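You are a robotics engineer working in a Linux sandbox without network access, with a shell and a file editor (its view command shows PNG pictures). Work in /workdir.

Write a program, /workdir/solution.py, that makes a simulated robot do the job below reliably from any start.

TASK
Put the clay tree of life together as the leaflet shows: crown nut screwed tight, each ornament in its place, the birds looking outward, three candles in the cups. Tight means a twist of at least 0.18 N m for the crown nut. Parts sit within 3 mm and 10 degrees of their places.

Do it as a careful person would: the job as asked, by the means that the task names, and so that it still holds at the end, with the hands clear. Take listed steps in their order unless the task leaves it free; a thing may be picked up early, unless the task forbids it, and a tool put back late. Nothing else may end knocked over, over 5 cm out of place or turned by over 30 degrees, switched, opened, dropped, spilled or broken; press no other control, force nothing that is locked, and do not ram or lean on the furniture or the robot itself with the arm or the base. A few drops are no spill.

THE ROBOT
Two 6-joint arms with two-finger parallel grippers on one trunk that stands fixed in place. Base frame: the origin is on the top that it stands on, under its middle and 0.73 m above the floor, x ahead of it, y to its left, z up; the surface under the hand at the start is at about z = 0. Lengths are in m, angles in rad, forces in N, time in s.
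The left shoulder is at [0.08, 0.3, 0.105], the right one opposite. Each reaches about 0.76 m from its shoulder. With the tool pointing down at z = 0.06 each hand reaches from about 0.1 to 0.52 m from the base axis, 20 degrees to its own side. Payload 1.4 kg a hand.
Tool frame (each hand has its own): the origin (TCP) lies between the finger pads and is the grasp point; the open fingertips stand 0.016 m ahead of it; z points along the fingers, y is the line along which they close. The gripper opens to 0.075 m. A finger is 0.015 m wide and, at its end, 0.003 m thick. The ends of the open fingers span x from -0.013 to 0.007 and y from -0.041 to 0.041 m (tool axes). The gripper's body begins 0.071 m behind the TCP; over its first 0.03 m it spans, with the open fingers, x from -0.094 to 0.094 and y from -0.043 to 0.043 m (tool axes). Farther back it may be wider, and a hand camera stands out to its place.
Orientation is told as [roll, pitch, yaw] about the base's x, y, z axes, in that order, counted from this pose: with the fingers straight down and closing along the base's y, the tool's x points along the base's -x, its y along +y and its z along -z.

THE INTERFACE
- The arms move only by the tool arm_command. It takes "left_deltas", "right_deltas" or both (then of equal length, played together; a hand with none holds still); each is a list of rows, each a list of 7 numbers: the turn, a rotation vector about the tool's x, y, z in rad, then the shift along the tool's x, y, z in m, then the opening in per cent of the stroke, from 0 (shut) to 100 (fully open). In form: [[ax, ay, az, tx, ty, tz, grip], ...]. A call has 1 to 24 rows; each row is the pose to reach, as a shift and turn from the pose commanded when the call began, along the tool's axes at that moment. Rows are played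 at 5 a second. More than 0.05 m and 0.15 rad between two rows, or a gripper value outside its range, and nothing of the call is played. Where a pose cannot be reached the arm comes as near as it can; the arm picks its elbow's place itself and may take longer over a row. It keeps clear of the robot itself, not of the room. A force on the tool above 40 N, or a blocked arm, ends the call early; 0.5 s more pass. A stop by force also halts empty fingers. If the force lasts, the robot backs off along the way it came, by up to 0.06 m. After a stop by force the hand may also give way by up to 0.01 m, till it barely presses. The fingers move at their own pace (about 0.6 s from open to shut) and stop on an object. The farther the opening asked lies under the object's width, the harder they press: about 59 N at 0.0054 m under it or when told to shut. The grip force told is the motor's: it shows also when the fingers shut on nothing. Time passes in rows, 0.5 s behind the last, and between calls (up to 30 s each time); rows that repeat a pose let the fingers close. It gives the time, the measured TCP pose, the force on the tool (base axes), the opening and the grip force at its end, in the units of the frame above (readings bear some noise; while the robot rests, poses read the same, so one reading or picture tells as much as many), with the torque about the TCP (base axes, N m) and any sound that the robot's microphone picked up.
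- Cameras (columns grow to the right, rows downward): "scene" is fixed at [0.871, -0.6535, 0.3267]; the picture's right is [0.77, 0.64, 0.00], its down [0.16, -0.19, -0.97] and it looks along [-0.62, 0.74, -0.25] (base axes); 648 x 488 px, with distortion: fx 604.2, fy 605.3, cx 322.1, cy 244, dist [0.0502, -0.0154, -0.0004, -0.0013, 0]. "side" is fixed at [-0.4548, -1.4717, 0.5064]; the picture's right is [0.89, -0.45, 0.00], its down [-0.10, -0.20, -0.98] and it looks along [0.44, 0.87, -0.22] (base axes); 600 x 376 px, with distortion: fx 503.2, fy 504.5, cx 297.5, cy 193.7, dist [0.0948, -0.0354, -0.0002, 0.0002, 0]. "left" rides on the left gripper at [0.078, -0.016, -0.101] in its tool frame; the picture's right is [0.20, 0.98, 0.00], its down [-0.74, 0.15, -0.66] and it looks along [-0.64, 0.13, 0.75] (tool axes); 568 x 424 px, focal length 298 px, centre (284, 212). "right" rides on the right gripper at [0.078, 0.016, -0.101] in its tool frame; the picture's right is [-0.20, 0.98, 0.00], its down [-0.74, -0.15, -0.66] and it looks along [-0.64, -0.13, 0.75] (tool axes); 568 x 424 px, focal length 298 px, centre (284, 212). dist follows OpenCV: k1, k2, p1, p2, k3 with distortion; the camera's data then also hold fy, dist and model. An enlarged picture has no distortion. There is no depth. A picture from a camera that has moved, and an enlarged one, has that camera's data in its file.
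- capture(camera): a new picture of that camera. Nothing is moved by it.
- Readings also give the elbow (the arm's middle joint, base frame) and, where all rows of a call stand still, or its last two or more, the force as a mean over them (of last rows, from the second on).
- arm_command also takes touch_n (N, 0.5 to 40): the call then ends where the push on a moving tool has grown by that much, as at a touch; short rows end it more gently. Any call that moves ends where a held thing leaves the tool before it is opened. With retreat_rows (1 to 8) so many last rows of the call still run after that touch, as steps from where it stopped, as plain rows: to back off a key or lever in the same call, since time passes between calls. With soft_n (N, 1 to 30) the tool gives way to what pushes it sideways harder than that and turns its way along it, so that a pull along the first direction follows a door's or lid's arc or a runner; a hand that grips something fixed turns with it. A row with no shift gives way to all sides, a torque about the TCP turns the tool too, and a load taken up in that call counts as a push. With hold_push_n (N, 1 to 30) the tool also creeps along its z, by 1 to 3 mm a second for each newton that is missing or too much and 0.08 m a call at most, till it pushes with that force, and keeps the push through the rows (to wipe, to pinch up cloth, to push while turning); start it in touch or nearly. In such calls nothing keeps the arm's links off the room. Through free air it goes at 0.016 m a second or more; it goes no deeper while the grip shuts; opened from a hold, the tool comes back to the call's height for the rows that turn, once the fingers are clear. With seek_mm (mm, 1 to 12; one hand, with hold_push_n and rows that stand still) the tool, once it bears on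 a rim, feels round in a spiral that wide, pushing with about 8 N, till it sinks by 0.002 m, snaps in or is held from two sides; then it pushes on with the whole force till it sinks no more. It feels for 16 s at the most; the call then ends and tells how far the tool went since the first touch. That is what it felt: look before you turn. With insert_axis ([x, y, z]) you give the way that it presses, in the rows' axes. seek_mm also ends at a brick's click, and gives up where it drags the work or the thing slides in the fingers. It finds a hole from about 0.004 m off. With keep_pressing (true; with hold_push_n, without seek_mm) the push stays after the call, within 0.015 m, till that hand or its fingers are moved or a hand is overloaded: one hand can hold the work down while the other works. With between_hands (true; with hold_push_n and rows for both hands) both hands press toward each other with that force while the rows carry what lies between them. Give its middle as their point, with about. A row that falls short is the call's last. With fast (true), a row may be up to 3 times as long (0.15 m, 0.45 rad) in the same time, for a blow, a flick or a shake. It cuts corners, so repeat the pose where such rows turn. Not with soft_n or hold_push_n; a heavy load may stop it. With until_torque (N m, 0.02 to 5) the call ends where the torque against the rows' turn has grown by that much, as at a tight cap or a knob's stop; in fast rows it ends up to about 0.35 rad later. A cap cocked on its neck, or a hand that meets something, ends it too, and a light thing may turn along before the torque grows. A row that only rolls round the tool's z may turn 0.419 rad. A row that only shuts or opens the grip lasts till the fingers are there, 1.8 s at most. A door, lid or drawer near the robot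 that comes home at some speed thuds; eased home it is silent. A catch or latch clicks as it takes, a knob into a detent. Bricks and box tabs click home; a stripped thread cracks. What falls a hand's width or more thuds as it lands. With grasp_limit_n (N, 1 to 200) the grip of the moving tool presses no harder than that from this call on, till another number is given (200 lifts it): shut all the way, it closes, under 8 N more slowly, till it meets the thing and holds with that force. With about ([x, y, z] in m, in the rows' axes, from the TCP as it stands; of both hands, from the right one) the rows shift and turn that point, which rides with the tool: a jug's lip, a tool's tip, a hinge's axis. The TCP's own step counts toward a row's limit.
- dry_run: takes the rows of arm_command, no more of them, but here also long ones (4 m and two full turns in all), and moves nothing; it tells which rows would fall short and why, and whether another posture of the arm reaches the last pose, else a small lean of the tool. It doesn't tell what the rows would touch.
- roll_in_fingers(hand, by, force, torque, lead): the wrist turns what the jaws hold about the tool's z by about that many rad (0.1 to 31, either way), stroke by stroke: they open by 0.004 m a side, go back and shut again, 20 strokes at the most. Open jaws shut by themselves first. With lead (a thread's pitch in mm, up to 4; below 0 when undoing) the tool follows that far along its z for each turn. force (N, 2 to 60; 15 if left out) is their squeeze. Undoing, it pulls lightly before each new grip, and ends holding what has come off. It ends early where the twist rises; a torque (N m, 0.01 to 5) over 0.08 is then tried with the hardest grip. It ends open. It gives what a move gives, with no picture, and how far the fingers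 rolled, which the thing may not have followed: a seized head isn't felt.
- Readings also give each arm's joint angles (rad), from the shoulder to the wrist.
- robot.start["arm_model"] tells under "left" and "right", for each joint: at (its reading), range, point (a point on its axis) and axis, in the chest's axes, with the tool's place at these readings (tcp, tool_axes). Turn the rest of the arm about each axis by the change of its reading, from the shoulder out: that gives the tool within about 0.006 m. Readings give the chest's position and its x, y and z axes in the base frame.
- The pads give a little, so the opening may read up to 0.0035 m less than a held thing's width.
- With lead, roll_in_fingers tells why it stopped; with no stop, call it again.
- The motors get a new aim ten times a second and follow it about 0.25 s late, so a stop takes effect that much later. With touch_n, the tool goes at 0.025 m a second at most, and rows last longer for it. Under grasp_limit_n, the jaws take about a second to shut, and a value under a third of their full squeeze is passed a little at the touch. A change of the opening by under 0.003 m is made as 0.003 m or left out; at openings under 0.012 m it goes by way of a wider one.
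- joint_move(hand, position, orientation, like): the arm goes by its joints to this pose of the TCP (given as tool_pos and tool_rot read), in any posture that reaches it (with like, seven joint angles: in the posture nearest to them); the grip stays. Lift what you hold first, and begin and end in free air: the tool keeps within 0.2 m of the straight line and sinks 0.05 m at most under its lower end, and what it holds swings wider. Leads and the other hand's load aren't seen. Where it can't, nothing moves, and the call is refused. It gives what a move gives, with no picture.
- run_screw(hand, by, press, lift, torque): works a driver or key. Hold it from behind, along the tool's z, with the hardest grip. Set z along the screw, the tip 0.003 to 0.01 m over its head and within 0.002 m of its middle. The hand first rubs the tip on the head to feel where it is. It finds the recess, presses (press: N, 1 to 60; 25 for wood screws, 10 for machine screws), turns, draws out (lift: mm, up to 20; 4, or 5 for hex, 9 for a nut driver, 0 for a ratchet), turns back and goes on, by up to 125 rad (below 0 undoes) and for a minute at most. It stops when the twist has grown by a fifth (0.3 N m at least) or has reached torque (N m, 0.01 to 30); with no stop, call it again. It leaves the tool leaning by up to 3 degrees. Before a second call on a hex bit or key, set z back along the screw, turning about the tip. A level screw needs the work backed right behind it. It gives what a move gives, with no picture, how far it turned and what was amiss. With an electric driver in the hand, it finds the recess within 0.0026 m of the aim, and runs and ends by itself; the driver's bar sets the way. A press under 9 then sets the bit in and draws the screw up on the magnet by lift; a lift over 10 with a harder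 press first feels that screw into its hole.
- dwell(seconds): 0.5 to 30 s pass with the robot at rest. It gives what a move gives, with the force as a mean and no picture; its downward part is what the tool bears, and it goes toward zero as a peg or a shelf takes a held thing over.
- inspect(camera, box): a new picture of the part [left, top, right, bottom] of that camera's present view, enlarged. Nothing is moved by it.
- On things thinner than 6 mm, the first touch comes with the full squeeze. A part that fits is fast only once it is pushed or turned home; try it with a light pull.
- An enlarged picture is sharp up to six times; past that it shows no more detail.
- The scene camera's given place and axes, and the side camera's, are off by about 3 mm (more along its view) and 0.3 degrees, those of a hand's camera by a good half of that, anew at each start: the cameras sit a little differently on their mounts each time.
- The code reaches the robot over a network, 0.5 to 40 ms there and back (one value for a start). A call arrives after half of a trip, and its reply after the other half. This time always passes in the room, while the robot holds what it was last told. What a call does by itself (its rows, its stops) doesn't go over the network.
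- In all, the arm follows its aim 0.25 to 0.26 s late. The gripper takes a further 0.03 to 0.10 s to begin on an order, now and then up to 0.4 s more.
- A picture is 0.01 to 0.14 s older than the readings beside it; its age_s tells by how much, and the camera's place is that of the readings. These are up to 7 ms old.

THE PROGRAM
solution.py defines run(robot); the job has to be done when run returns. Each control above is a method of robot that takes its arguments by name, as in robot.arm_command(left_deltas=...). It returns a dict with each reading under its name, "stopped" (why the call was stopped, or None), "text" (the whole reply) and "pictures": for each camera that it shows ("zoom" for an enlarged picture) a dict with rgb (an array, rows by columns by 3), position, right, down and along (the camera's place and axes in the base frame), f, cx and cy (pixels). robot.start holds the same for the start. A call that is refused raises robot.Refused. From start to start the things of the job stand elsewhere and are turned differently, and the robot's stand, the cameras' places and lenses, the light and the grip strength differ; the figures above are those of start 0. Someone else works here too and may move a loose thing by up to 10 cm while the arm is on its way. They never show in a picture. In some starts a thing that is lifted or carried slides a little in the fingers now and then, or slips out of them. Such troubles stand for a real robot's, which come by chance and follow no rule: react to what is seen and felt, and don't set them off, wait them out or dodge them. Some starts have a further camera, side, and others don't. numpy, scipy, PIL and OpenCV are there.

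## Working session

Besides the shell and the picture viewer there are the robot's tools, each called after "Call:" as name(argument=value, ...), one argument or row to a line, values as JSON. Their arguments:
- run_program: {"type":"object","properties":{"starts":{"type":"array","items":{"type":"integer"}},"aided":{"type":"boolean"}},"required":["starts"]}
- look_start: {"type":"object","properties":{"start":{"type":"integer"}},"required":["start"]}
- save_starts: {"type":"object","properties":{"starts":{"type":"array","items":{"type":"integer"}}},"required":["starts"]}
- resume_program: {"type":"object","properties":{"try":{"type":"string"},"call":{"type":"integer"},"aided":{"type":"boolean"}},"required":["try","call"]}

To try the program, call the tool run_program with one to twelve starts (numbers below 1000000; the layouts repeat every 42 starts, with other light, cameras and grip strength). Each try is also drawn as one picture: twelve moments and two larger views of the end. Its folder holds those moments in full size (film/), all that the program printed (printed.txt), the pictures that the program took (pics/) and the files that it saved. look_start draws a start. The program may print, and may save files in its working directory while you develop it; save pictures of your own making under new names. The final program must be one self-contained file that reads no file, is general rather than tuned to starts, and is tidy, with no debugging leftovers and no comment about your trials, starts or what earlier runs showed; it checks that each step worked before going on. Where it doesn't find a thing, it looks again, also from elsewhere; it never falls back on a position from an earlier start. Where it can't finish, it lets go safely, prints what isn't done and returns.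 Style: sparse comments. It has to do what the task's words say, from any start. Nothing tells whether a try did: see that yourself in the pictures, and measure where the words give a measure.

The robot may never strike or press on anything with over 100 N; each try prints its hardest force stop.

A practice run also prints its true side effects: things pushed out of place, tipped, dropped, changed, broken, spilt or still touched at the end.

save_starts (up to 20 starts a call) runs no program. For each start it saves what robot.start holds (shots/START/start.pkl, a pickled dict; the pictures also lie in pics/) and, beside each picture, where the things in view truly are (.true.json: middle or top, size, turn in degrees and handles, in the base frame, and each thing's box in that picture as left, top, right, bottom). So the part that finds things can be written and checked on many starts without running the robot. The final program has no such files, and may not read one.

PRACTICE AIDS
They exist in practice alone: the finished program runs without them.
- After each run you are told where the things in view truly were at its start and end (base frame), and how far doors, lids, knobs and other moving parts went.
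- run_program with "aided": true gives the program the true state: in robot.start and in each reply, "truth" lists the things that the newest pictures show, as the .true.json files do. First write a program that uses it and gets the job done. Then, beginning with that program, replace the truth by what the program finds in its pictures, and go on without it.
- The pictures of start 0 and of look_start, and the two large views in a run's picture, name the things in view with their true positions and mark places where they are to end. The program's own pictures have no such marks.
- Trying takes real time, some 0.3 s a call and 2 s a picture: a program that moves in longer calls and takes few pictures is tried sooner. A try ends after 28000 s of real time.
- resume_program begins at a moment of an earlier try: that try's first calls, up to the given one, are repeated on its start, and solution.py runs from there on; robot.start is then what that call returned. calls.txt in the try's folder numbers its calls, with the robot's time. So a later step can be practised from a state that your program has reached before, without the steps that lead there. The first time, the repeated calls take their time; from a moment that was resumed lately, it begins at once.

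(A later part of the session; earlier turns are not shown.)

```bash
cd /workdir; ps aux | grep -c offline; grep -h "RESULT\|HITS" tmp/b_c/*.txt | cut -c1-200 | head -100; echo; ls tmp/b_d; for f in tmp/b_d/*.txt; do echo $f $(grep -h "RESULT\|HITS" $f | cut -c1-250); done
```

```text
3
HITS 8 [(940.2, 'right', 'candle', -0.0022, 50, [271.0, -93.0, 55.0], [263.0, -88.0, 34.0]), (988.8, 'right', 'candle', -0.0022, 51, [270.0, -89.0, 59.0], [263.0, -88.0, 34.0]), (1016.6, 'right', 'can
RESULT 0 FAIL ['right candle'] True
HITS 0 []
RESULT 1 OK [] True
HITS 0 []
RESULT 10 OK [] True
HITS 0 []
RESULT 11 OK [] True
HITS 0 []
RESULT 12 OK [] True
HITS 0 []
RESULT 13 OK [] True
HITS 0 []
RESULT 14 OK [] True
HITS 0 []
RESULT 15 OK [] True
HITS 0 []
RESULT 16 OK [] True
HITS 0 []
RESULT 17 OK [] True
HITS 0 []
RESULT 18 OK [] True
HITS 0 []
RESULT 19 OK [] True
HITS 0 []
RESULT 2 OK [] True
HITS 0 []
RESULT 20 OK [] True
HITS 0 []
RESULT 21 OK [] True
HITS 0 []
RESULT 22 OK [] True
HITS 0 []
RESULT 23 OK [] True
HITS 0 []
RESULT 24 OK [] True
HITS 0 []
RESULT 25 FAIL ['long bough', 'pink flower', 'orange flower', 'bead', 'short bough', 'crown nut', 'teal bird', 'yellow bird', 'top candle', 'left candle', 'right candle'] False
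HITS 0 []
RESULT 26 OK [] True
HITS 0 []
RESULT 27 OK [] True
HITS 0 []
RESULT 28 OK [] True
HITS 0 []
RESULT 29 OK [] True
HITS 0 []
RESULT 3 OK [] True
HITS 0 []
RESULT 30 OK [] True
HITS 0 []
RESULT 31 OK [] True
HITS 0 []
RESULT 32 OK [] True
HITS 0 []
RESULT 33 OK [] True
HITS 0 []
RESULT 34 OK [] True
HITS 0 []
RESULT 35 OK [] True
HITS 0 []
RESULT 36 OK [] True
HITS 0 []
RESULT 37 OK [] True
HITS 0 []
RESULT 38 OK [] True
HITS 0 []
RESULT 39 OK [] True
HITS 0 []
RESULT 4 OK [] True
HITS 0 []
RESULT 40 OK [] True
HITS 0 []
RESULT 41 OK [] True
HITS 0 []
RESULT 5 OK [] True
HITS 0 []
RESULT 6 OK [] True
HITS 0 []
RESULT 7 OK [] True
HITS 0 []
RESULT 8 FAIL ['right candle'] True
HITS 0 []
RESULT 9 OK [] True

0.log
0.txt
1.log
1.txt
10.log
10.txt
11.log
11.txt
12.log
12.txt
13.log
13.txt
14.log
14.txt
15.txt
2.log
2.txt
3.log
3.txt
4.log
4.txt
5.log
5.txt
6.log
6.txt
7.log
7.txt
8.log
8.txt
9.log
9.txt
tmp/b_d/0.txt HITS 11 [(317.1, 'left', 'candle', -0.0119, 16, [199.0, -141.0, 42.0], [202.0, -124.0, 34.0]), (317.3, 'left', 'candle', -0.02, 16, [198.0, -131.0, 51.0], [202.0, -124.0, 34.0]), (317.5, 'left', 'candle', -0.02, 16, [198.0, -126.0, 55.0], [202.0, -12 RESULT 0 OK [] True
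tmp/b_d/1.txt HITS 0 [] RESULT 1 OK [] True
tmp/b_d/10.txt HITS 0 [] RESULT 10 OK [] True
tmp/b_d/11.txt HITS 35 [(933.6, 'right', 'candle', -0.0063, 16, [220.0, -40.0, 238.0], [217.0, -44.0, 190.0]), (933.8, 'right', 'candle', -0.0063, 16, [220.0, -40.0, 238.0], [217.0, -44.0, 190.0]), (934.0, 'right', 'candle', -0.0063, 16, [220.0, -40.0, 238.0], [217 RESULT 11 OK [] True
tmp/b_d/12.txt HITS 6 [(959.6, 'right', 'crown nut', -0.0017, 38, [292.0, -38.0, 172.0], [287.0, -26.0, 155.0]), (960.2, 'right', 'yellow bird', -0.0032, 60, [274.0, -58.0, 180.0], [282.0, -77.0, 162.0]), (960.4, 'right', 'yellow bird', -0.0032, 60, [275.0, -62.0, RESULT 12 OK [] True
tmp/b_d/13.txt HITS 0 [] RESULT 13 FAIL ['left candle', 'right candle'] True
tmp/b_d/14.txt HITS 5 [(863.5, 'right', 'teal bird', -0.007, 16, [263.0, 33.0, 156.0], [282.0, 28.0, 162.0]), (863.5, 'right', 'short bough', -0.0067, 16, [263.0, 33.0, 156.0], [273.0, -23.0, 133.0]), (863.7, 'right', 'teal bird', -0.0158, 16, [280.0, 9.0, 167.0], RESULT 14 OK [] True
tmp/b_d/15.txt
tmp/b_d/2.txt HITS 0 [] RESULT 2 FAIL ['yellow bird', 'top candle', 'left candle', 'right candle'] True
tmp/b_d/3.txt HITS 0 [] RESULT 3 OK [] True
tmp/b_d/4.txt HITS 1 [(162.9, 'right', 'foot', -0.0015, 128, [290.0, -4.0, 151.0], [285.0, -18.0, 74.0])] RESULT 4 OK [] True
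tmp/b_d/5.txt HITS 0 [] RESULT 5 FAIL ['orange flower', 'bead', 'short bough', 'crown nut', 'teal bird', 'yellow bird', 'top candle', 'left candle', 'right candle'] False
tmp/b_d/6.txt HITS 0 [] RESULT 6 OK [] True
tmp/b_d/7.txt HITS 2 [(651.2, 'right', 'long bough', -0.0017, 41, [385.0, -224.0, 90.0], [382.0, -85.0, 82.0]), (1254.1, 'right', 'yellow bird', -0.0016, 52, [225.0, -166.0, 179.0], [245.0, -159.0, 162.0])] RESULT 7 OK [] True
tmp/b_d/8.txt HITS 0 [] RESULT 8 FAIL ['long bough', 'pink flower', 'orange flower', 'bead', 'short bough', 'crown nut', 'teal bird', 'yellow bird', 'top candle', 'left candle', 'right candle'] False
tmp/b_d/9.txt HITS 1 [(379.3, 'left', 'long bough', -0.0019, 46, [262.0, 125.0, 103.0], [233.0, -11.0, 82.0])] RESULT 9 OK [] True
```

```bash
cd /workdir; wc -l src/*; cat src/f_plan.py
```

```text
   184 src/a_geom.py
   162 src/b_shapes.py
   387 src/c_vision.py
   236 src/d_world.py
   204 src/e_arm.py
   115 src/f_plan.py
   368 src/g_eyes.py
   388 src/h_hands.py
   345 src/i_job.py
  2389 total


# ---------------------------------------------------------------- planning

BACK = 0.045
SLACK = 0.015
JOINT_EFFORT = np.array([1.5, 1.5, 1.2, 0.7, 0.7, 0.5])


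class Limb:
    """An arm in some postures, as an obstacle."""
    colour = None

    def __init__(self, arm, postures, margin):
        X, radii = arm.balls(np.array(postures), arm.opening)
        keep = (radii > 0.008) | (np.arange(len(radii)) % 3 == 0)
        self.middles, self.radii = X[:, keep].reshape(-1, 3), np.tile(radii[keep] + margin, len(X))
        self.points = np.vstack([self.middles - 0.09, self.middles + 0.09])

    def field(self, X):
        return np.concatenate([(cdist(x, self.middles) - self.radii).min(1) for x in np.array_split(X, len(X) // 4000 + 1)])


class Unseen:
    """The room that unknown things might fill: under a floor, and beyond the fence round the kit or else far ahead."""
    name, colour, points = "unseen", None, np.array([[-2, -2, 0], [2, 2, 0.3]])

    def __init__(self):
        self.floor, self.fence = -1.0, None

    def beyond(self, X):
        return (X[..., :2] @ self.fence[:, :2].T + self.fence[:, 2]).max(-1)

    def field(self, X):
        z = X[:, 2]
        far = 0.87 * (0.43 - X[:, 0]) + 0.5 * z if self.fence is None else 0.8 * z + 0.6 * (0.06 - self.beyond(X))
        return np.minimum(np.maximum(far, z - 0.29), z - self.floor)


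def clearance(arm, Q, opening, things, load=None):
    """How far links, hand and load (a kind, its pose in the tool's frame) keep from things, table and upper arm."""
    X, radii = arm.balls(Q, opening)
    body = slice(len(LINK_RADII) - 2, len(LINK_RADII) + 19)
    own = (np.linalg.norm(X[:, body, None] - X[:, None, :3], axis=-1) - radii[body, None] - radii[:3]).min((1, 2))
    least = np.min([distances(things, X, radii), 2.5 * (X[..., 2] - radii).min(1) + 0.001, own], 0)
    if load is not None:
        X = apply(arm.forward(Q) @ load[1], load[0].balls)
        least = np.min([least, distances(things, X, 0.002), X[..., 2].min(1)], 0)
    return least


def stations(arm, holds, poses, rise, things, wanted=None):
    """For each hold and each pose of a part, the cost of taking it there and lifting it by rise, or the reverse."""
    grasps, widths, _ = map(np.array, zip(*holds))
    tools = poses[None] @ grasps[:, None]
    stops = [tools, tools @ pose(None, -BACK * EZ), shifted(tools, rise * EZ)]
    Q, room = arm.solve(np.array(stops))
    room = room.min(0)
    ok = (room > 0.01) & (np.abs(Q - Q[0]).max((0, -1)) < 1.0)
    if wanted is not None:
        ok &= wanted[:, None]
    clear = np.zeros(ok.shape)
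    for width in np.unique(widths):
        pick = np.nonzero(ok & (widths == width)[:, None])
        least = np.full(len(pick[0]), 0.04)
        for stop, share, opening in ((0, 1, SLACK), (1, 0.45, SLACK), (1, 1, SLACK), (2, 0.4, 0), (2, 1, 0)):
            live = least > 0.0005
            if live.any():
                q = (1 - share) * Q[0][pick][live] + share * Q[stop][pick][live]
                least[live] = np.minimum(least[live], clearance(arm, q, width + opening, things))
        clear[pick] = least
    reach = np.linalg.norm(tools[..., :2, 3] - arm.base[:2, 3], axis=-1)
    cost = 0.04 / np.maximum(room, 0.01) + 0.005 / np.maximum(clear, 5e-4) + 0.15 * np.abs(Q[0, ..., 4]) + 0.04 * Q[0, ..., 5] ** 2
    return np.where(clear > 0.0005, cost + 3 * np.maximum(reach - 0.42, 0), np.inf)


def find_path(arm, goal, opening, things, load, rng):
    """Postures that lead to the goal at a safe distance from everything, or None."""
    ends = np.array([arm.q, goal])
    tips, tight = arm.forward(ends)[:, :3, 3], clearance(arm, ends, opening, things, load)

    def free(Q):
        away = cdist(arm.forward(Q)[:, :3, 3], tips)
        need = np.minimum((np.minimum(0.6 * tight, tight) - 0.001 + 0.18 * away).min(1), 0.022)
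        return clearance(arm, Q, opening, things, load) > need

    def passable(a, b):
        Q = np.linspace(a, b, int(norm((b - a) * JOINT_EFFORT) / 0.045) + 3)[1:-1]
        return free(Q[::4]).all() and free(Q).all()

    if passable(*ends):
        return ends[1:]
    for count, spread in ((60, 0.15), (150, 0.3), (400, 0.6)):
        along = np.clip(rng.uniform(-0.4, 1.4, (count, 1)), 0, 1)
        nodes = ends[0] + along * (ends[1] - ends[0]) + rng.normal(size=(count, 6)) * rng.uniform(0, spread, (count, 1))
        nodes[:, 1] -= rng.uniform(0, 2 * spread + 0.2, count)
        nodes = np.clip(nodes, JOINT_LOW + 0.12, JOINT_HIGH - 0.12)
        nodes = np.vstack([ends, nodes[free(nodes) & (arm.solve(arm.forward(nodes))[1] > 0.03)]])
        lengths = cdist(nodes * JOINT_EFFORT, nodes * JOINT_EFFORT) + 0.1
        tried = np.zeros(lengths.shape, bool)
        for _ in range(2 * count):
            far, before = dijkstra(lengths, indices=1, return_predecessors=True)
            if far[0] > 1e3:
                break
            way = [0]
            while way[-1] != 1:
                way.append(before[way[-1]])
            for a, b in zip(way, way[1:]):
                if not tried[a, b] and not passable(nodes[a], nodes[b]):
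                    lengths[a, b] = lengths[b, a] = 1e6
                    break
                tried[a, b] = True
            else:
                return nodes[way[1:]]
    return None
```

```bash
cd /workdir; cat src/h_hands.py
```

```text
# ---------------------------------------------------------------- taking, placing and turning

PITCH = 0.001
STEP = 5 * DEG


class Place:
    """Where a part is to sit, on the table or in its host's frame, and how deep it goes in or on.
    Above and below are its neighbours on the trunk; way is how a part was last brought to it."""

    def __init__(self, name, kind, seat, on=None, depth=0.0):
        self.name, self.kind, self.seat, self.on, self.depth = name, kind, seat, on, depth
        self.rise = max(depth + 0.012, 0.025)
        self.part = self.above = self.below = self.way = None

    @property
    def marks(self):
        """The parts by which it is found in a picture, the best first."""
        return [p.part for p in (self.on, self.below) if p and p.part]

    @property
    def pose(self):
        return self.seat if self.on is None else (self.on.part or self.on).pose @ self.seat

    @property
    def askew(self):
        return 0.0 if self.kind.round else wrap(heading(self.part.pose) - heading(self.pose))

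    def ways(self):
        """The poses in which the part may be brought, and what each costs. A bird can be turned once it sits."""
        if self.on is None or len(self.kind.copies) > 1:
            return self.pose @ self.kind.copies, 0.0
        yaws = np.radians(np.arange(-180, 180, 15))
        return self.pose @ pose(spin(2, yaws)), 0.6 * (yaws != 0) + 0.1 * np.abs(yaws)


class Hands(Table):
    """The single acts of the job. Each checks its outcome and raises Trouble if that is amiss."""
    failures = 0

    def costs(self, arm, holds, poses, rise, things, wanted=None):
        return stations(arm, holds, poses, rise, things + self.neighbour(arm, [self.other(arm).home]), wanted)

    def rise_for(self, thing):
        """How far a thing has to be lifted to come free."""
        rises = np.array([0.025, 0.04, 0.06, 0.085, 0.115])
        return rises[np.argmax(distances(self.standing(thing), thing.balls + rises[:, None, None] * EZ, 0.0) > 0.006)]

    def bear(self, arm, goal, height, pace=0.3, tolerance=None, **options):
        """Moves the load straight to this height over a pose; returns by how much it stays above that."""
        T = shifted(arm.load.kind.like(goal, arm.load.pose), height * EZ) @ inv(arm.held)
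        self.follow_up(arm, arm.line(T, pace, arm.held[:3, 3], **options))
        if tolerance:
            self.follow_up(arm, arm.settle(T, tolerance, arm.held[:3, 3]))
        return arm.load.pose[2, 3] - goal[2, 3] - height

    def locate(self, views, thing, reaches):
        """Corrects the pose of a thing that is at rest; returns how far it was off."""
        fit, before = self.fit(views, thing, information([0.03, 0.03, 0.1], [0.008, 0.008, 0.0025]), reaches), thing.centre
        if fit.score < 0.3:
            if thing.host is None:
                self.forget(thing)
            raise Trouble(f"the {thing.kind.name} is not where it was")
        self.move(thing, fit.pose)
        return norm(thing.centre - before)

    def let_go(self, arm, opening):
        arm.load = None
        arm.jaws(opening)
        arm.line(arm.tool @ pose(None, -BACK * EZ))

    @contextmanager
    def hand_at(self, arm, thing, grasp, width):
        """Brings the open fingers round a thing and yields the tool's pose; unless they take it, they then back off."""
        planned = thing.pose

        def goal(back=0.0):
            x = gap(planned @ grasp, thing.kind.like(thing.pose, planned) @ grasp)
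            return nudged(planned @ grasp, np.r_[x[:2].clip(-0.04, 0.04), x[2:]]) @ pose(None, -back * EZ)

        self.park(self.other(arm))
        if not self.visit(arm, arm.solve(goal(BACK))[0], width + SLACK):
            raise NoWay(f"no free way to the {thing.kind.name}")
        views = [self.look(arm, thing.points, 0.015)]
        off = self.locate(views, thing, WIDE)
        q, room = arm.solve(goal())
        if off > 0.012 or room < -0.03 or distances(self.standing(thing), *arm.balls(q[None], width + SLACK))[0] < -0.003:
            raise Trouble(f"the {thing.kind.name} has moved")
        self.follow_up(arm, arm.settle(goal(BACK), 0.003))
        try:
            for back, guard in ((0.02, {}), (0.0, {"touch_n": 20})):
                self.follow_up(arm, arm.line(goal(back), **guard))
                views[-1].slack = 0.0015
                views = [views[-1], self.look(arm, thing.points, 0.008)]
                self.locate(views, thing, NARROW)
                self.follow_up(arm, arm.settle(goal(back), 0.0015, tries=2, **guard))
            yield goal()
        finally:
            if not arm.load:
                self.let_go(arm, width + SLACK)

    @staticmethod
    def pinch(arm, width, squeeze):
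        arm.jaws(0, squeeze)
        if not max(width - 0.006, 0.001) < arm.opening < width + 0.006:
            raise Trouble("the fingers did not close as they should")

    def take(self, arm, thing, grasp, width):
        rise = self.rise_for(thing)
        with self.hand_at(arm, thing, grasp, width) as goal:
            self.pinch(arm, width, thing.kind.squeeze)
            arm.load, arm.held = thing, inv(goal) @ thing.pose
            arm.held[[0, 2], 3] = (inv(arm.tool) @ thing.pose)[[0, 2], 3]
        self.follow_up(arm, True)
        self.bear(arm, thing.pose, rise, 0.5)
        self.look_at_load(arm)

    def fit_load(self, arm, views, reaches):
        """Finds how the load sits in the fingers; returns how far its lower end was off."""
        thing, tool = arm.load, arm.tool
        belief = information([0.05, 0.12, 0.05], [0.003, 0.002, 0.003], tool[:3, :3], thing.centre - tool[:3, 3])
        fit, before = self.fit(views, thing, belief, reaches), thing.pose[:3, 3]
        if fit.score < 0.25:
            raise Trouble(f"the {thing.kind.name} does not show in the fingers")
        self.move(thing, fit.pose)
        arm.held = inv(tool) @ thing.pose
        return norm(thing.pose[:3, 3] - before)

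    def look_at_load(self, arm):
        self.fit_load(arm, [self.look(arm, arm.load.points, 0.01)], WIDE[1:])

    def holding_costs(self, arm, poses, rise):
        return self.costs(arm, [Hold(inv(arm.held), arm.opening, 0)], poses, rise, self.obstacles(arm.load))[0]

    def bring(self, arm, place):
        """Carries the load to over a place; returns its pose there in the place's frame."""
        ways, extra = place.ways()
        cost = self.holding_costs(arm, ways, place.rise) + extra
        if np.isinf(cost.min()):
            raise NoWay(f"the {place.kind.name} is not held so that it can be put down there")
        way = ways[np.argmin(cost)]
        self.travel(arm, arm.solve(shifted(way, place.rise * EZ) @ inv(arm.held))[0])
        return inv(place.pose) @ way

    def set_down(self, arm, place):
        """Puts the load on the table. One that may topple or roll has to be found anew."""
        thing = arm.load
        goal = place.pose @ self.bring(arm, place)
        with suppress(Trouble):
            self.look_at_load(arm)
        self.bear(arm, goal, 0.007, tolerance=0.002)
        goal = thing.kind.like(goal, thing.pose)
        arm.line(shifted(goal, -0.003 * EZ) @ inv(arm.held), 0.2, free=False, rest=2, touch_n=15)
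        self.move(thing, goal)
        self.let_go(arm, arm.opening + SLACK)
        if thing.kind.pinned or goal[2, 2] < 0.99:
            return self.forget(thing)
        self.locate([self.look(arm, thing.points, 0.02)], thing, WIDE)
        self.move(thing, thing.kind.settled(thing.pose))

    # ------------------------------------------------------------ on the tree

    def post(self, arm, point, postures, without):
        """Sends the other arm to where it sees a point from the side; returns the arms that watch."""
        eye, own = self.other(arm), point - (arm.forward(postures[0]) @ arm.lens)[:3, 3]
        for far, steep in ((0.45, (8, 40)), (0.65, (5, 70))):
            Q, rays = self.viewpoints(eye, point, 0.17, far, [without], steep, postures, 6000)
            if len(Q):
                across = np.abs(np.cross(unit(rays * [1, 1, 0]), unit(own * [1, 1, 0]))[:, 2])
                cost = 3 * np.linalg.norm((eye.forward(Q) @ eye.lens)[:, :3, 3] - point, axis=1) - 2 * rays[:, 2]
                cost += 0.3 * np.linalg.norm((Q - eye.q) * JOINT_EFFORT, axis=1) - 4 * np.minimum(across, 0.9)
                if any(self.visit(eye, q, may_clear=False) for q in Q[np.argsort(cost)[:3]]):
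                    return [arm, eye]
        self.park(eye)
        return [arm]

    def follow_host(self, views, host):
        """Takes note if the tree has shifted or the host has turned on the trunk."""
        fit = self.fit(views, host, information([0.002, 0.002, 0.06], [0.004, 0.004, 0.001]), WIDE)
        change = gap(host.pose, host.kind.like(fit.pose, host.pose))
        if fit.score > 0.4 and norm(change[3:5]) + host.kind.radius * abs(change[2]) > 0.0025:
            self.move(self.foot, shifted(self.foot.pose, change[3:] * [1, 1, 0]))
            self.move(host, swivelled(host.pose, change[2]))

    def anchored(self, views, marks):
        """Those views that show one of the marks, each with its camera shifted so that it shows where it is known."""
        found = []
        for view in map(copy.copy, views):
            view.slack = 5e-5
            for mark in marks:
                fit = self.fit([view], mark, information([0.005, 0.005, 0.01], 0.002), NARROW)
                if fit.score > 0.3:
                    view.pose = mark.pose @ inv(mark.kind.like(fit.pose, mark.pose)) @ view.pose
                    found.append(view)
                    break
        return found

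    def sight(self, arms, place, thing, whole):
        """Pictures of a part at its place: close up, or with all of its host, which is then followed."""
        host, mouth = place.on.part, apply(place.pose, place.depth * EZ)
        near = thing.points[np.linalg.norm((thing.points - mouth)[:, :2], axis=1) < 0.07]
        points = np.vstack([thing.points, host.points] if whole else [near, mouth + 0.02 * (CORNERS - EZ / 2)])
        views = [self.look(arm, points, 0.01) for arm in arms]
        if whole:
            for view in views:
                view.slack = 0.001
            self.follow_host(views, host)
        return views

    def watch(self, arms, place, whole=False):
        """Measures the first arm's load against its place's host; returns how far it was off."""
        views = self.anchored(self.sight(arms, place, arms[0].load, whole), place.marks)
        if not views:
            raise Trouble(f"the {place.on.name} is not where it was")
        return self.fit_load(arms[0], views, WIDE[1:] if whole else NARROW)

    def insert(self, arm, place):
        """Sets the load in or on its place under the eyes of both hands."""
        thing = arm.load
        way = place.way = self.bring(arm, place)
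        seated, backed = arm.solve(place.pose @ way @ inv(arm.held) @ pose(np.array([np.eye(3)] * 2), [0 * EZ, -BACK * EZ]))[0]
        arms = self.post(arm, apply(place.pose, (place.depth + 0.002) * EZ), [arm.q, (arm.q + seated) / 2, seated, backed], thing)
        self.watch(arms, place, True)
        for attempt in range(4):
            aside = pose(None, np.r_[self.rng.normal(size=2), 0] * 0.0006 * (attempt > 1)) @ way
            for _ in range(4):
                self.bear(arm, place.pose @ aside, place.depth + 0.0035)
                if self.watch(arms, place) < 0.0015:
                    break
            self.bear(arm, place.pose @ aside, place.depth + 0.002, tolerance=0.0008)
            if self.descend(arms, place, aside):
                break
            self.bear(arm, thing.pose, place.pose[2, 3] + place.depth + 0.005 - thing.pose[2, 3])
        else:
            raise Trouble(f"the {place.name} does not go in")
        self.let_go(arm, arm.opening + SLACK)
        thing.host, place.part = place.on.part, thing
        self.move(thing, place.pose if len(thing.kind.copies) > 1 else place.pose @ way)
        self.verify(arms, place)

    def descend(self, arms, place, way):
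        """Goes down by stages, so that a part that meets a rim presses but lightly; tells whether it got home."""
        for sunk in (0.005, 0.017, 0.1):
            height = max(place.depth - sunk, -0.001)
            allowed = 0.003 if height >= 0 else 0.006
            short = self.bear(arms[0], place.pose @ way, height, 0.25 if sunk < 0.1 else 0.4, free=False)
            if sunk == 0.005 or short > allowed:
                self.watch(arms, place)
                if arms[0].load.pose[2, 3] - place.pose[2, 3] - height > allowed:
                    return False
            if height < 0:
                return True

    def sits(self, views, place):
        """Whether the pictures show the part on its seat; its turn is taken from them."""
        thing, kind = place.part, place.kind
        self.move(thing, pose(spin(2, heading(thing.pose)), place.pose[:3, 3]))
        views = self.anchored(views, place.marks) or views
        fit = self.fit(views, thing, information([0.06, 0.06, 0.15], [0.0015, 0.0015, 0.004]), NARROW)
        good = fit.score > 0.4 and norm(apply(fit.pose, kind.centre) - thing.centre) < 0.003 and fit.pose[2, 2] > np.cos(8 * DEG)
        if good:
            self.move(thing, pose(spin(2, heading(fit.pose)), place.pose[:3, 3]))
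        return good, fit

    def verify(self, arms, place):
        if not self.sits(self.sight(arms, place, place.part, True), place)[0]:
            raise Trouble(f"the {place.name} is not seen on its seat")

    def best_stroke(self, thing, starts, turns, sink=0.0):
        """The arm, grasp, width and turn by which a seated part can be turned farthest toward one of the turns.
        The hand may begin at any of the starts, which are counted in steps round the part."""
        kind, best = thing.kind, (-np.inf,)
        yaws, things = pose(spin(2, STEP * np.arange(72))), self.obstacles(thing) + [t for t in self.things if t.host is thing]
        for arm, wanted in itertools.product(self.arms, turns):
            cost = self.costs(arm, kind.holds, shifted(thing.pose, -sink * EZ) @ yaws, sink, things) + self.unease(kind.holds)[:, None]
            steps = int(np.sign(wanted)) * np.arange(min(np.ceil(abs(wanted) / STEP), 33) + 1, dtype=int)
            worst = np.maximum.accumulate(cost[:, (np.array(starts)[:, None] + steps) % 72], 2)
            done = np.minimum(np.abs(steps) * STEP, abs(wanted))
            merit = np.where(steps != 0, 2 * (done - abs(wanted)) + (done == abs(wanted)) - worst, -np.inf)
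            g, start, k = np.unravel_index(np.argmax(merit), merit.shape)
            grasp, width, _ = kind.holds[g]
            best = max(best, (merit.max(), arm, yaws[starts[start]] @ grasp, width, np.sign(wanted) * done[k]), key=lambda b: b[0])
        if len(best) == 1:
            raise NoWay(f"the {kind.name} cannot be turned")
        return best[1:]

    def whim(self, count):
        """Chance costs that lead to other choices after a failure."""
        return self.rng.uniform(0, 0.25 * min(self.failures, 6), count)

    def unease(self, holds):
        return [hold.awkward for hold in holds] + self.whim(len(holds))

    def swivel(self, arm, start, axis, a, b, pace=1.0, **options):
        """Turns the hand from one angle off its start to another, about the upright axis through a point."""
        poses = np.array([swivelled(start, x, axis) for x in np.linspace(a, b, int(abs(b - a) / 0.05) + 2)])
        self.follow_up(arm, arm.follow(np.clip(arm.solve(poses)[0], JOINT_LOW, JOINT_HIGH), pace, **options))

    def face(self, place):
        """Turns a seated part about its axis toward the heading that it should have."""
        thing, wanted = place.part, -place.askew
        other_way = [wanted - 2 * np.pi * np.sign(wanted)] * bool(abs(wanted) > 1)
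        arm, grasp, width, by = self.best_stroke(thing, [0], [wanted] + other_way)
        with self.hand_at(arm, thing, grasp, width) as start:
            by -= wrap(wanted + place.askew)
            self.pinch(arm, width, 15)
            self.swivel(arm, start, thing.pose[:3, 3], 0, by, 0.7, free=False, rest=2)
            self.move(thing, swivelled(thing.pose, gap(start, arm.tool)[2]))
        self.verify([arm], place)

    def follow_crown(self, arms, place):
        """Pictures of the nut, anchored on the part under it. The tree creeps as the nut is turned, and is followed."""
        bough, views = place.below.part, self.sight(arms, place.below, place.part, False)
        for view in views[1:]:
            view.slack = 0.001
        fit = self.fit(views, bough, information([0.005, 0.005, 0.1], [0.003, 0.003, 0.001]), WIDE)
        if fit.score < 0.3:
            raise Trouble(f"the {place.below.name} is not where it was")
        change = gap(bough.pose, fit.pose)
        self.move(self.foot, shifted(swivelled(self.foot.pose, change[2]), change[3:] * [1, 1, 0]))
        return self.anchored(views, [bough])

    def thread_left(self, arms, place):
        """Measures how far the nut stands above the part under it."""
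        nut, home = place.part, place.below.pose[2, 3] + place.below.kind.shape[0].points[:, 2].max()
        fit = self.fit(self.follow_crown(arms, place), nut, information(0.03, [0.001, 0.001, 0.003]), NARROW)
        if fit.score < 0.3:
            raise Trouble("the nut is not seen on its thread")
        left = np.clip(fit.pose[2, 3] - home, 0, 0.007)
        place.seat = shifted(place.seat, (home + left - place.pose[2, 3]) * EZ)
        self.move(nut, shifted(nut.pose, (home + left - nut.pose[2, 3]) * EZ))
        return left

    def nut_dots(self, arm, place):
        """The ten red dots round the nut as a wave in the frame of the part under it: its phase is ten times their turn."""
        for view in self.follow_crown([arm], place):
            frame = pose(place.below.part.pose[:3, :3], [*place.below.part.pose[:2, 3], place.pose[2, 3]])
            eye = apply(inv(frame), view.pose[:3, 3])
            a, z = np.meshgrid(np.arctan2(eye[1], eye[0]) + np.arange(-36, 36) * DEG, [0.025, 0.026, 0.027])
            rgb = view.sample(view.project(apply(frame, np.stack([0.015 * np.cos(a), 0.015 * np.sin(a), z], -1))))
            return np.mean((1 - rgb[..., 1] / (rgb[..., 0] + 1)) * np.exp(10j * a))
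        return 0j

    def tighten(self, place):
        """Runs the nut down in long strokes with a light grip, and the last of the way in short steps."""
        nut, left = place.part, 0.007
        arm, grasp, width, by = self.best_stroke(nut, range(72), [-33 * STEP], 0.008)
        with self.hand_at(arm, nut, grasp, width) as start:
            drop, axis = -by / (2 * np.pi) * PITCH, nut.pose[:3, 3]
            sweep = arm.solve(np.array([swivelled(start, a, axis) for a in np.linspace(0, by, 9)]))[0]
            arms = self.post(arm, nut.centre - 0.012 * EZ, sweep, nut)
            for count in range(int(9 * PITCH / drop)):
                seen = self.thread_left(arms, place)
                if count * drop > 2.5 * PITCH and seen > 5.3 * PITCH:
                    nut.host = place.part = None
                    break
                left = min(seen, left - drop / 2)
                start, axis = shifted(start, nut.pose[:3, 3] - axis), nut.pose[:3, 3]
                self.follow_up(arm, arm.settle(start, 0.0012, tries=1))
                if left > drop + 0.65 * PITCH:
                    self.pinch(arm, width, 8)
                    self.swivel(arm, shifted(start, -0.003 * EZ), axis, 0, by, free=False)
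                elif self.firm_up(arm, place, start, width, by):
                    return
                arm.jaws(width + SLACK)
                self.swivel(arm, start, axis, by, 0)
        raise Trouble("the nut does not get tight")

    def firm_up(self, arm, place, start, width, by):
        """One stroke in short steps with the hardest grip, bearing down so that the foot holds on the table.
        Tells whether the nut has come to a stand on its thread, so that the fingers slip or the tree turns along."""
        axis, angles = place.part.pose[:3, 3], np.linspace(0, by, int(-by / (12 * DEG)) + 2)
        self.pinch(arm, width, 200)
        dots, twist, stands = self.nut_dots(arm, place), 0.0, 0
        try:
            for a, b in zip(angles, angles[1:]):
                self.swivel(arm, shifted(start, -0.006 * EZ), axis, a, b, 0.6, free=False)
                torque = arm.reply[arm.hand + "_wrist_torque"][2]
                before, dots, twist = dots, self.nut_dots(arm, place), max(twist, torque)
                clear = min(abs(before), abs(dots)) > 0.03
                stands += abs(np.angle(dots / before)) / 10 < 0.4 * (a - b) if clear else torque > 0.3
                if stands >= (2 if twist > 0.28 else 4):
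                    return True
            return False
        finally:
            arm.line(arm.tool, free=False)
```

```bash
cd /workdir; cat src/i_job.py
```

```text
# ---------------------------------------------------------------- the job

Leg = namedtuple("Leg", "cost arm thing grasp width end")


def leaflet_steps(kinds):
    """The leaflet's steps (mm). The foot's -y is its front and its -x the left."""
    def step(name, kind, host, at, depth, yaw=0.0):
        steps.append(Place(name, kinds[kind], pose(spin(2, yaw), np.array(at) * MM), host, depth * MM))
        return steps[-1]

    steps = []
    base = step("foot", "foot", None, (0, 0, 0), 0)
    sides = (("left", -1), ("right", 1))
    for kind, row, y in (("pomegranate", "front", -41), ("cactus", "back", 41)):
        for side, s in sides:
            step(f"{row} {side} {kind}", kind, base, (36 * s, y, 21.6), 15.3)
    long = step("long bough", "long bough", base, (0, 0, 50.5), 98.5)
    for kind, (side, s) in zip(("pink flower", "orange flower"), sides):
        step(kind, kind, long, (90 * s, 0, 18.5), 15.3)
    middle = step("bead", "bead", base, (0, 0, 76.3), 72.7)
    short = step("short bough", "short bough", base, (0, 0, 112.2), 36.8)
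    crown = step("crown nut", "crown nut", base, (0, 0, 144), 5)
    for low, high in ((long, middle), (middle, short), (short, crown)):
        low.above, high.below = high, low
    for kind, (side, s) in zip(("teal bird", "yellow bird"), sides):
        step(kind, kind, short, (52 * s, 0, 26.5), 15, np.pi * (s < 0))
    step("top candle", "candle", crown, (0, 0, 18), 16)
    for side, s in sides:
        step(f"{side} candle", "candle", long, (135 * s, 0, 38), 16)
    return steps


class Job(Hands):
    """Chooses the acts, and takes stock after a trouble."""

    def __init__(self, robot):
        super().__init__(robot)
        self.steps = leaflet_steps(self.kinds)
        self.named = {place.name: place for place in self.steps}
        self.kit = [place.kind for place in self.steps]
        self.surveyed = self.stand_chosen = self.tight = self.reviewed = False
        self.turns = Counter()

    def loose(self):
        return [t for t in self.things if t.host is None and t is not self.foot]

    def ghosts(self, before=None):
        """The parts that are still to come, up to a place."""
        return [Thing(p.kind, p.pose) for p in itertools.takewhile(lambda p: p is not before, self.steps) if not p.part]

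    def swept(self):
        """Where the long bough may get to when the tree turns along with the nut."""
        place = self.named["long bough"]
        return [Thing(place.kind, swivelled(place.pose, -a * DEG)) for a in (15, 30, 45) if not self.tight]

    def free_spots(self, thing, count):
        """Random poses on the table, away from everything and from the tree to come, and how unwelcome each is."""
        kind, rng = thing.kind, self.rng
        lays, laid = map(np.array, zip(*kind.lays, (kind.resting(thing.pose[:3, :3]), 6.5)))
        pick = rng.integers(len(lays), size=20 * count)
        at = rng.uniform([0.13, -0.5, 0], [0.48, 0.5, 0], (len(pick), 3))
        spots = pose(spin(2, rng.uniform(0, 2 * np.pi, len(pick))), at) @ lays[pick]
        ghosts = [g for g in self.ghosts() + self.swept() if thing is not self.foot]
        X = apply(spots, kind.balls[::3])
        free = (distances(self.standing(thing) + ghosts, X, 0.0) > 0.032) & (self.unseen.kind.beyond(X).max(1) < -0.02)
        free = np.flatnonzero(free)[:count]
        crowd = 0.04 - distances([t for t in self.loose() if t is not thing], at[free, None], 0.05)
        return spots[free], laid[pick[free]] + 15 * crowd

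    def route(self, thing, place, direct, batches, without=()):
        """The first leg of the cheapest way to a place: straight there, or to a spot from where it goes on better."""
        kind, things = thing.kind, self.obstacles(thing, *without)
        ways, extra = place.ways()
        later = things + self.ghosts(place)
        holds = kind.holds + (kind.spare_holds(thing.pose) if batches and thing.pose[2, 2] < 0.9 else [])
        unease = self.unease(holds)
        taking = np.array([self.costs(arm, holds, thing.pose @ kind.copies, self.rise_for(thing), things) for arm in self.arms])
        take = taking.min(2) + unease + self.whim((2, 1))
        put = np.array([(self.costs(arm, holds, ways, place.rise, later) + extra).min(1) for arm in self.arms])
        put[:, len(kind.holds):] = np.inf
        wanted = np.isfinite(np.minimum(take, put))
        totals, ends = [take + put + (0 if direct else np.inf)], [place]
        for _ in range(batches * bool(np.isfinite(take.min()))):
            spots, laid = self.free_spots(thing, 40)
            poses = (spots[:, None] @ kind.copies).reshape(-1, 4, 4)
            there = np.array([self.costs(arm, holds, poses, 0.025, later, w) for arm, w in zip(self.arms, wanted)])
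            there = there.reshape(*take.shape, len(spots), len(kind.copies)).min(3)
            onward = (there + (put + unease)[..., None]).min((0, 1))
            onward = np.minimum(onward, 9 + 2 * there.min(1).clip(0, 2).sum(0))
            totals += list(np.moveaxis(take[..., None] + there + onward + laid + 1.0, 2, 0))
            ends += [Place("free spot", kind, spot) for spot in spots]
            if np.min(totals) < 6.5:
                break
        k, a, g = np.unravel_index(np.argmin(totals), np.shape(totals))
        return Leg(totals[k][a, g], self.arms[a], thing, kind.copies[np.argmin(taking[a, g])] @ holds[g].grasp, holds[g].width, ends[k])

    def carry(self, leg):
        self.take(leg.arm, leg.thing, leg.grasp, leg.width)
        if leg.end.on is None:
            self.set_down(leg.arm, leg.end)
            return self.seek(0.06)
        for tries_left in (2, 1, 0):
            try:
                return self.insert(leg.arm, leg.end)
            except Trouble as trouble:
                if not (leg.arm.load and tries_left) or isinstance(trouble, NoWay):
                    raise
            self.withdraw(leg.arm)
            self.find_foot()
            self.look_at_load(leg.arm)

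    def shut_in(self, thing, ghost):
        """Whether a part to come would touch a loose thing or keep the hands from it."""
        def access(things):
            return min(self.costs(arm, thing.kind.holds, thing.pose @ thing.kind.copies, 0.025, things).min() for arm in self.arms)

        if norm(thing.centre - ghost.centre) > thing.kind.radius + ghost.kind.radius + 0.1:
            return False
        if distances([ghost], thing.balls[None], 0.0)[0] < 0.006 + 0.12 * ghost.kind.radius:
            return True
        rest = self.fixed() + [t for t in self.things if t.host or t is self.foot and t.kind is not ghost.kind]
        cost = access(rest + [ghost])
        return cost > 2.5 and cost > access(rest) + 1

    def move_aside(self, things):
        """Moves the first of the things that can be moved; tells whether there was one."""
        for thing in things:
            leg = self.route(thing, next(p for p in self.steps[::-1] if p.kind is thing.kind), False, 3)
            if np.isfinite(leg.cost):
                self.carry(leg)
                return True
        return False

    def fill(self, place):
        """Makes one move toward filling a place."""
        if not any(t.kind is place.kind for t in self.things if t.host is None):
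            self.seek(0.45)
        parts, ghost = [t for t in self.things if t.kind is place.kind and t.host is None], Thing(place.kind, place.pose)
        others = [t for t in self.loose() if t not in parts]
        if not parts:
            raise Trouble(f"no {place.kind.name} is to be found")
        if self.move_aside(t for t in others if self.shut_in(t, ghost)):
            return
        if any(distances([ghost], t.balls[None], 0.0)[0] < 0.002 for t in others):
            raise NoWay("a thing that cannot be moved is in the way")
        for batches, enough in ((0, 4.5), (4, np.inf)):
            leg = min((self.route(t, place, True, batches) for t in parts), key=lambda leg: leg.cost)
            if leg.cost < enough:
                return self.carry(leg)
        near = sorted(others, key=lambda t: min(norm(t.centre - u.centre) for u in parts + [ghost]) - t.kind.radius)[:4]
        for without in [[t] for t in near] + [near]:
            if any(np.isfinite(self.route(t, place, True, 2, without).cost) for t in parts) and self.move_aside(without):
                return
        for thing in parts:
            self.forget(thing)
        raise NoWay(f"the {place.kind.name} cannot be reached")

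    def choose_stand(self):
        """Where the foot is to stand: facing the robot, handy for both arms, with little to be cleared away."""
        grid = np.mgrid[0.18:0.42:0.012, -0.18:0.181:0.012, -120:-59:15].reshape(3, -1).T
        facing = pose(spin(2, -np.pi / 2))
        stands = np.concatenate([[self.foot.kind.like(self.foot.pose, facing)], pose(spin(2, grid[:, 2] * DEG), grid * [1, 1, 0])])
        x, y, moved = stands[:, 0, 3], stands[:, 1, 3], np.arange(len(stands)) > 0
        cost = ((x - 0.29) / 0.11) ** 4 + (y / 0.13) ** 2 + ((heading(stands) + np.pi / 2) / 0.7) ** 2 + moved + self.whim(len(x))
        base, boughs = apply(stands, np.zeros((1, 3)) + 0.01 * EZ), apply(stands, np.outer(np.linspace(-0.14, 0.14, 9), EX) + 0.075 * EZ)
        rim = base + np.c_[disc(0, 0, 0.074, 24), np.zeros(24)]
        cost += 50 * moved * (distances(self.fixed(), rim, 0.0) < 0.012) + 50 * (distances(self.fixed(), boughs, 0.025) < 0.015)
        cost += 40 * (0.04 - distances([t for t in self.fixed() if "rack" not in t.kind.name], boughs, 0.11)).clip(0.0)
        for thing in self.loose():
            upright = thing.kind.pinned and thing.pose[2, 2] > 0.9
            local = apply(inv(stands), thing.balls[::4])
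            in_way = moved & (np.linalg.norm(local[..., :2], axis=-1).min(1) < 0.095)
            for yaw, name in ((0, "long bough"), (-30, "crown nut")):
                if self.kit.index(thing.kind) > self.steps.index(self.named[name]):
                    in_way |= (np.abs(local @ spin(2, yaw * DEG))[..., :2] < [0.18, 0.045]).all(2).any(1)
            cost += (0.8 + 1.2 * upright) * in_way
        self.steps[0].seat, self.stand_chosen = stands[np.argmin(cost)], True

    def stand_foot(self, place):
        if not self.stand_chosen:
            self.choose_stand()
        off = gap(self.foot.kind.like(self.foot.pose, place.pose), place.pose)
        if norm(off[3:]) > 0.015 or abs(off[2]) > 0.15:
            return self.fill(place)
        self.move(self.foot, levelled(self.foot.kind.like(self.foot.pose, place.pose), self.foot.kind.centre / 4))
        if norm(self.foot.pose[:3, 3] - self.arms[0].sightings[-1][3][:3, 3]) > 0.04:
            self.learn_both(3)
        place.part = self.foot

    def screw(self, place):
        if not self.move_aside(t for t in self.loose() if any(self.shut_in(t, ghost) for ghost in self.swept())):
            self.tighten(place)
            self.tight = True

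    def straighten(self, place):
        self.turns[place] += 1
        self.face(place)

    def check(self, place, trusted=True):
        """Looks at a placed part from up to three sides. One that is not on its seat counts as loose or lost."""
        thing, tried = place.part, []
        for arm in sorted(self.arms * 2, key=lambda arm: self.rng.random())[:3]:
            self.park(self.other(arm))
            Q, rays = self.viewpoints(arm, thing.centre, 0.18, 0.45, [thing], (10, 55))
            cost = 0.3 * np.linalg.norm((Q - arm.q) * JOINT_EFFORT, axis=1) + sum(3 * rays @ ray for ray, _ in tried)
            if len(Q) and self.visit(arm, Q[np.argmin(cost)]):
                good, fit = self.sits(self.sight([arm], place, thing, True), place)
                if good:
                    return
                tried.append((rays[np.argmin(cost)], fit))
        if tried or not trusted:
            thing.host, plain = None, [fit for _, fit in tried if fit.score > 0.55]
            if plain:
                self.move(thing, max(plain, key=lambda fit: fit.score).pose)
            else:
                self.forget(thing)
            for p in self.steps:
                if p.part and p.part.carried_by(thing):
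                    p.part = None

    def review(self, _):
        """Looks the finished tree over with both hands, and more closely at what stays in doubt."""
        doubtful, middle = self.steps[1:], self.foot.centre + 0.03 * EZ
        for arm in self.arms:
            self.park(self.other(arm))
            Q, rays = self.viewpoints(arm, middle, 0.3, 0.45, self.things, (25, 55))
            cost = 0.3 * np.linalg.norm((Q - arm.q) * JOINT_EFFORT, axis=1) + 2 * np.abs(rays @ self.foot.pose[:3, 0])
            if len(Q) and self.visit(arm, Q[np.argmin(cost)]):
                view = self.look(arm, np.vstack([p.part.points for p in self.steps]), 0.01)
                doubtful = [p for p in doubtful if not self.sits([view], p)[0]]
        for place in doubtful:
            if place.part:
                self.check(place)
        self.reviewed = self.next_task()[0] == self.review

    # ------------------------------------------------------------ after a trouble

    def withdraw(self, arm):
        """Takes an arm home, with its load if it has one, and sets its command anew."""
        if arm.load and distances(self.standing(arm.load), arm.load.balls[None], 0.0)[0] < 0.004:
            self.bear(arm, arm.load.pose, self.rise_for(arm.load))
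        self.travel(arm, arm.home)
        arm.jump(arm.home)
        self.follow_up(arm, True)

    def lay_aside(self, arm):
        spots, laid = self.free_spots(arm.load, 300)
        poses = (spots[:, None] @ arm.load.kind.copies).reshape(-1, 4, 4)
        cost = self.holding_costs(arm, poses, 0.025).reshape(len(spots), -1).min(1) + laid
        self.set_down(arm, Place("free spot", arm.load.kind, spots[np.argmin(cost)]))

    def seek(self, spread):
        """Looks for what is lost: first in the places where it may have dropped in, then on the table."""
        if not self.missing():
            return
        near = self.lost_at
        for place in self.steps[1:]:
            if place.way is not None and not place.part and place.on.part and place.kind in self.missing():
                place.part = Thing(place.kind, place.pose @ place.way)
                place.part.host = place.on.part
                self.things.append(place.part)
                self.check(place, False)
        self.shades = self.ghosts() if self.steps[0].part else []
        try:
            with self.wary(0.085):
                self.search(near, spread)
        finally:
            self.shades = []
        self.fence_in()

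    def recover(self, place):
        """Frees the hands, then finds again the foot, the part last worked on and whatever is lost."""
        with self.wary(0.085):
            for arm in sorted(self.arms, key=lambda arm: arm.load is not None):
                self.withdraw(arm)
        self.find_foot()
        for arm in self.arms:
            if arm.load:
                self.lay_aside(arm)
        if place.on and place.part:
            self.check(place)
        if self.surveyed:
            self.seek(0.12)
        self.stand_chosen = False

    # ------------------------------------------------------------ the course of the work

    def begin(self, _):
        for arm in self.arms:
            arm.jump(arm.home)
        self.survey()
        self.surveyed = True

    def next_task(self):
        if not self.surveyed:
            return self.begin, self.steps[0]
        for place in self.steps:
            if not place.part:
                return (self.fill if place.on else self.stand_foot), place
            if place is self.named["crown nut"] and not self.tight:
                return self.screw, place
            free_to_turn = self.turns[place] < 8 if place.above is None else self.turns[place] < 2 and not place.above.part
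            if place.on and free_to_turn and abs(place.askew) > 4.5 * DEG:
                return self.straighten, place
        return self.review, self.steps[0]

    def work(self):
        """Works through the steps, trying other ways after a trouble, till all is done or it has been tried enough."""
        acts, troubles, shaken = Counter(), Counter(), None
        while not self.reviewed and sum(troubles.values()) < 50:
            task, place = (self.recover, shaken) if shaken else self.next_task()
            acts[place] += 1
            if acts[place] > 40 or troubles[place] > 12:
                break
            self.failures = troubles[place]
            try:
                task(place)
                shaken = None
            except (Trouble, self.robot.Refused) as trouble:
                print(f"{place.name}: {trouble}")
                troubles[place] += 1
                shaken = place

    def finish(self):
        """Lets go of what is still held, takes the hands away and tells what is not done."""
        for arm in self.arms:
            with suppress(Trouble, self.robot.Refused):
                if arm.load:
                    self.lay_aside(arm)
            with suppress(Trouble, self.robot.Refused):
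                self.park(arm)
        left = [p.name for p in self.steps if not p.part or p.on and abs(p.askew) > 10 * DEG]
        left += ["tightening the crown nut"] * (not self.tight)
        print("Not done: " + ", ".join(left) if left else "The tree of life is put together.")


def run(robot):
    job = Job(robot)
    try:
        job.work()
    finally:
        job.finish()
```

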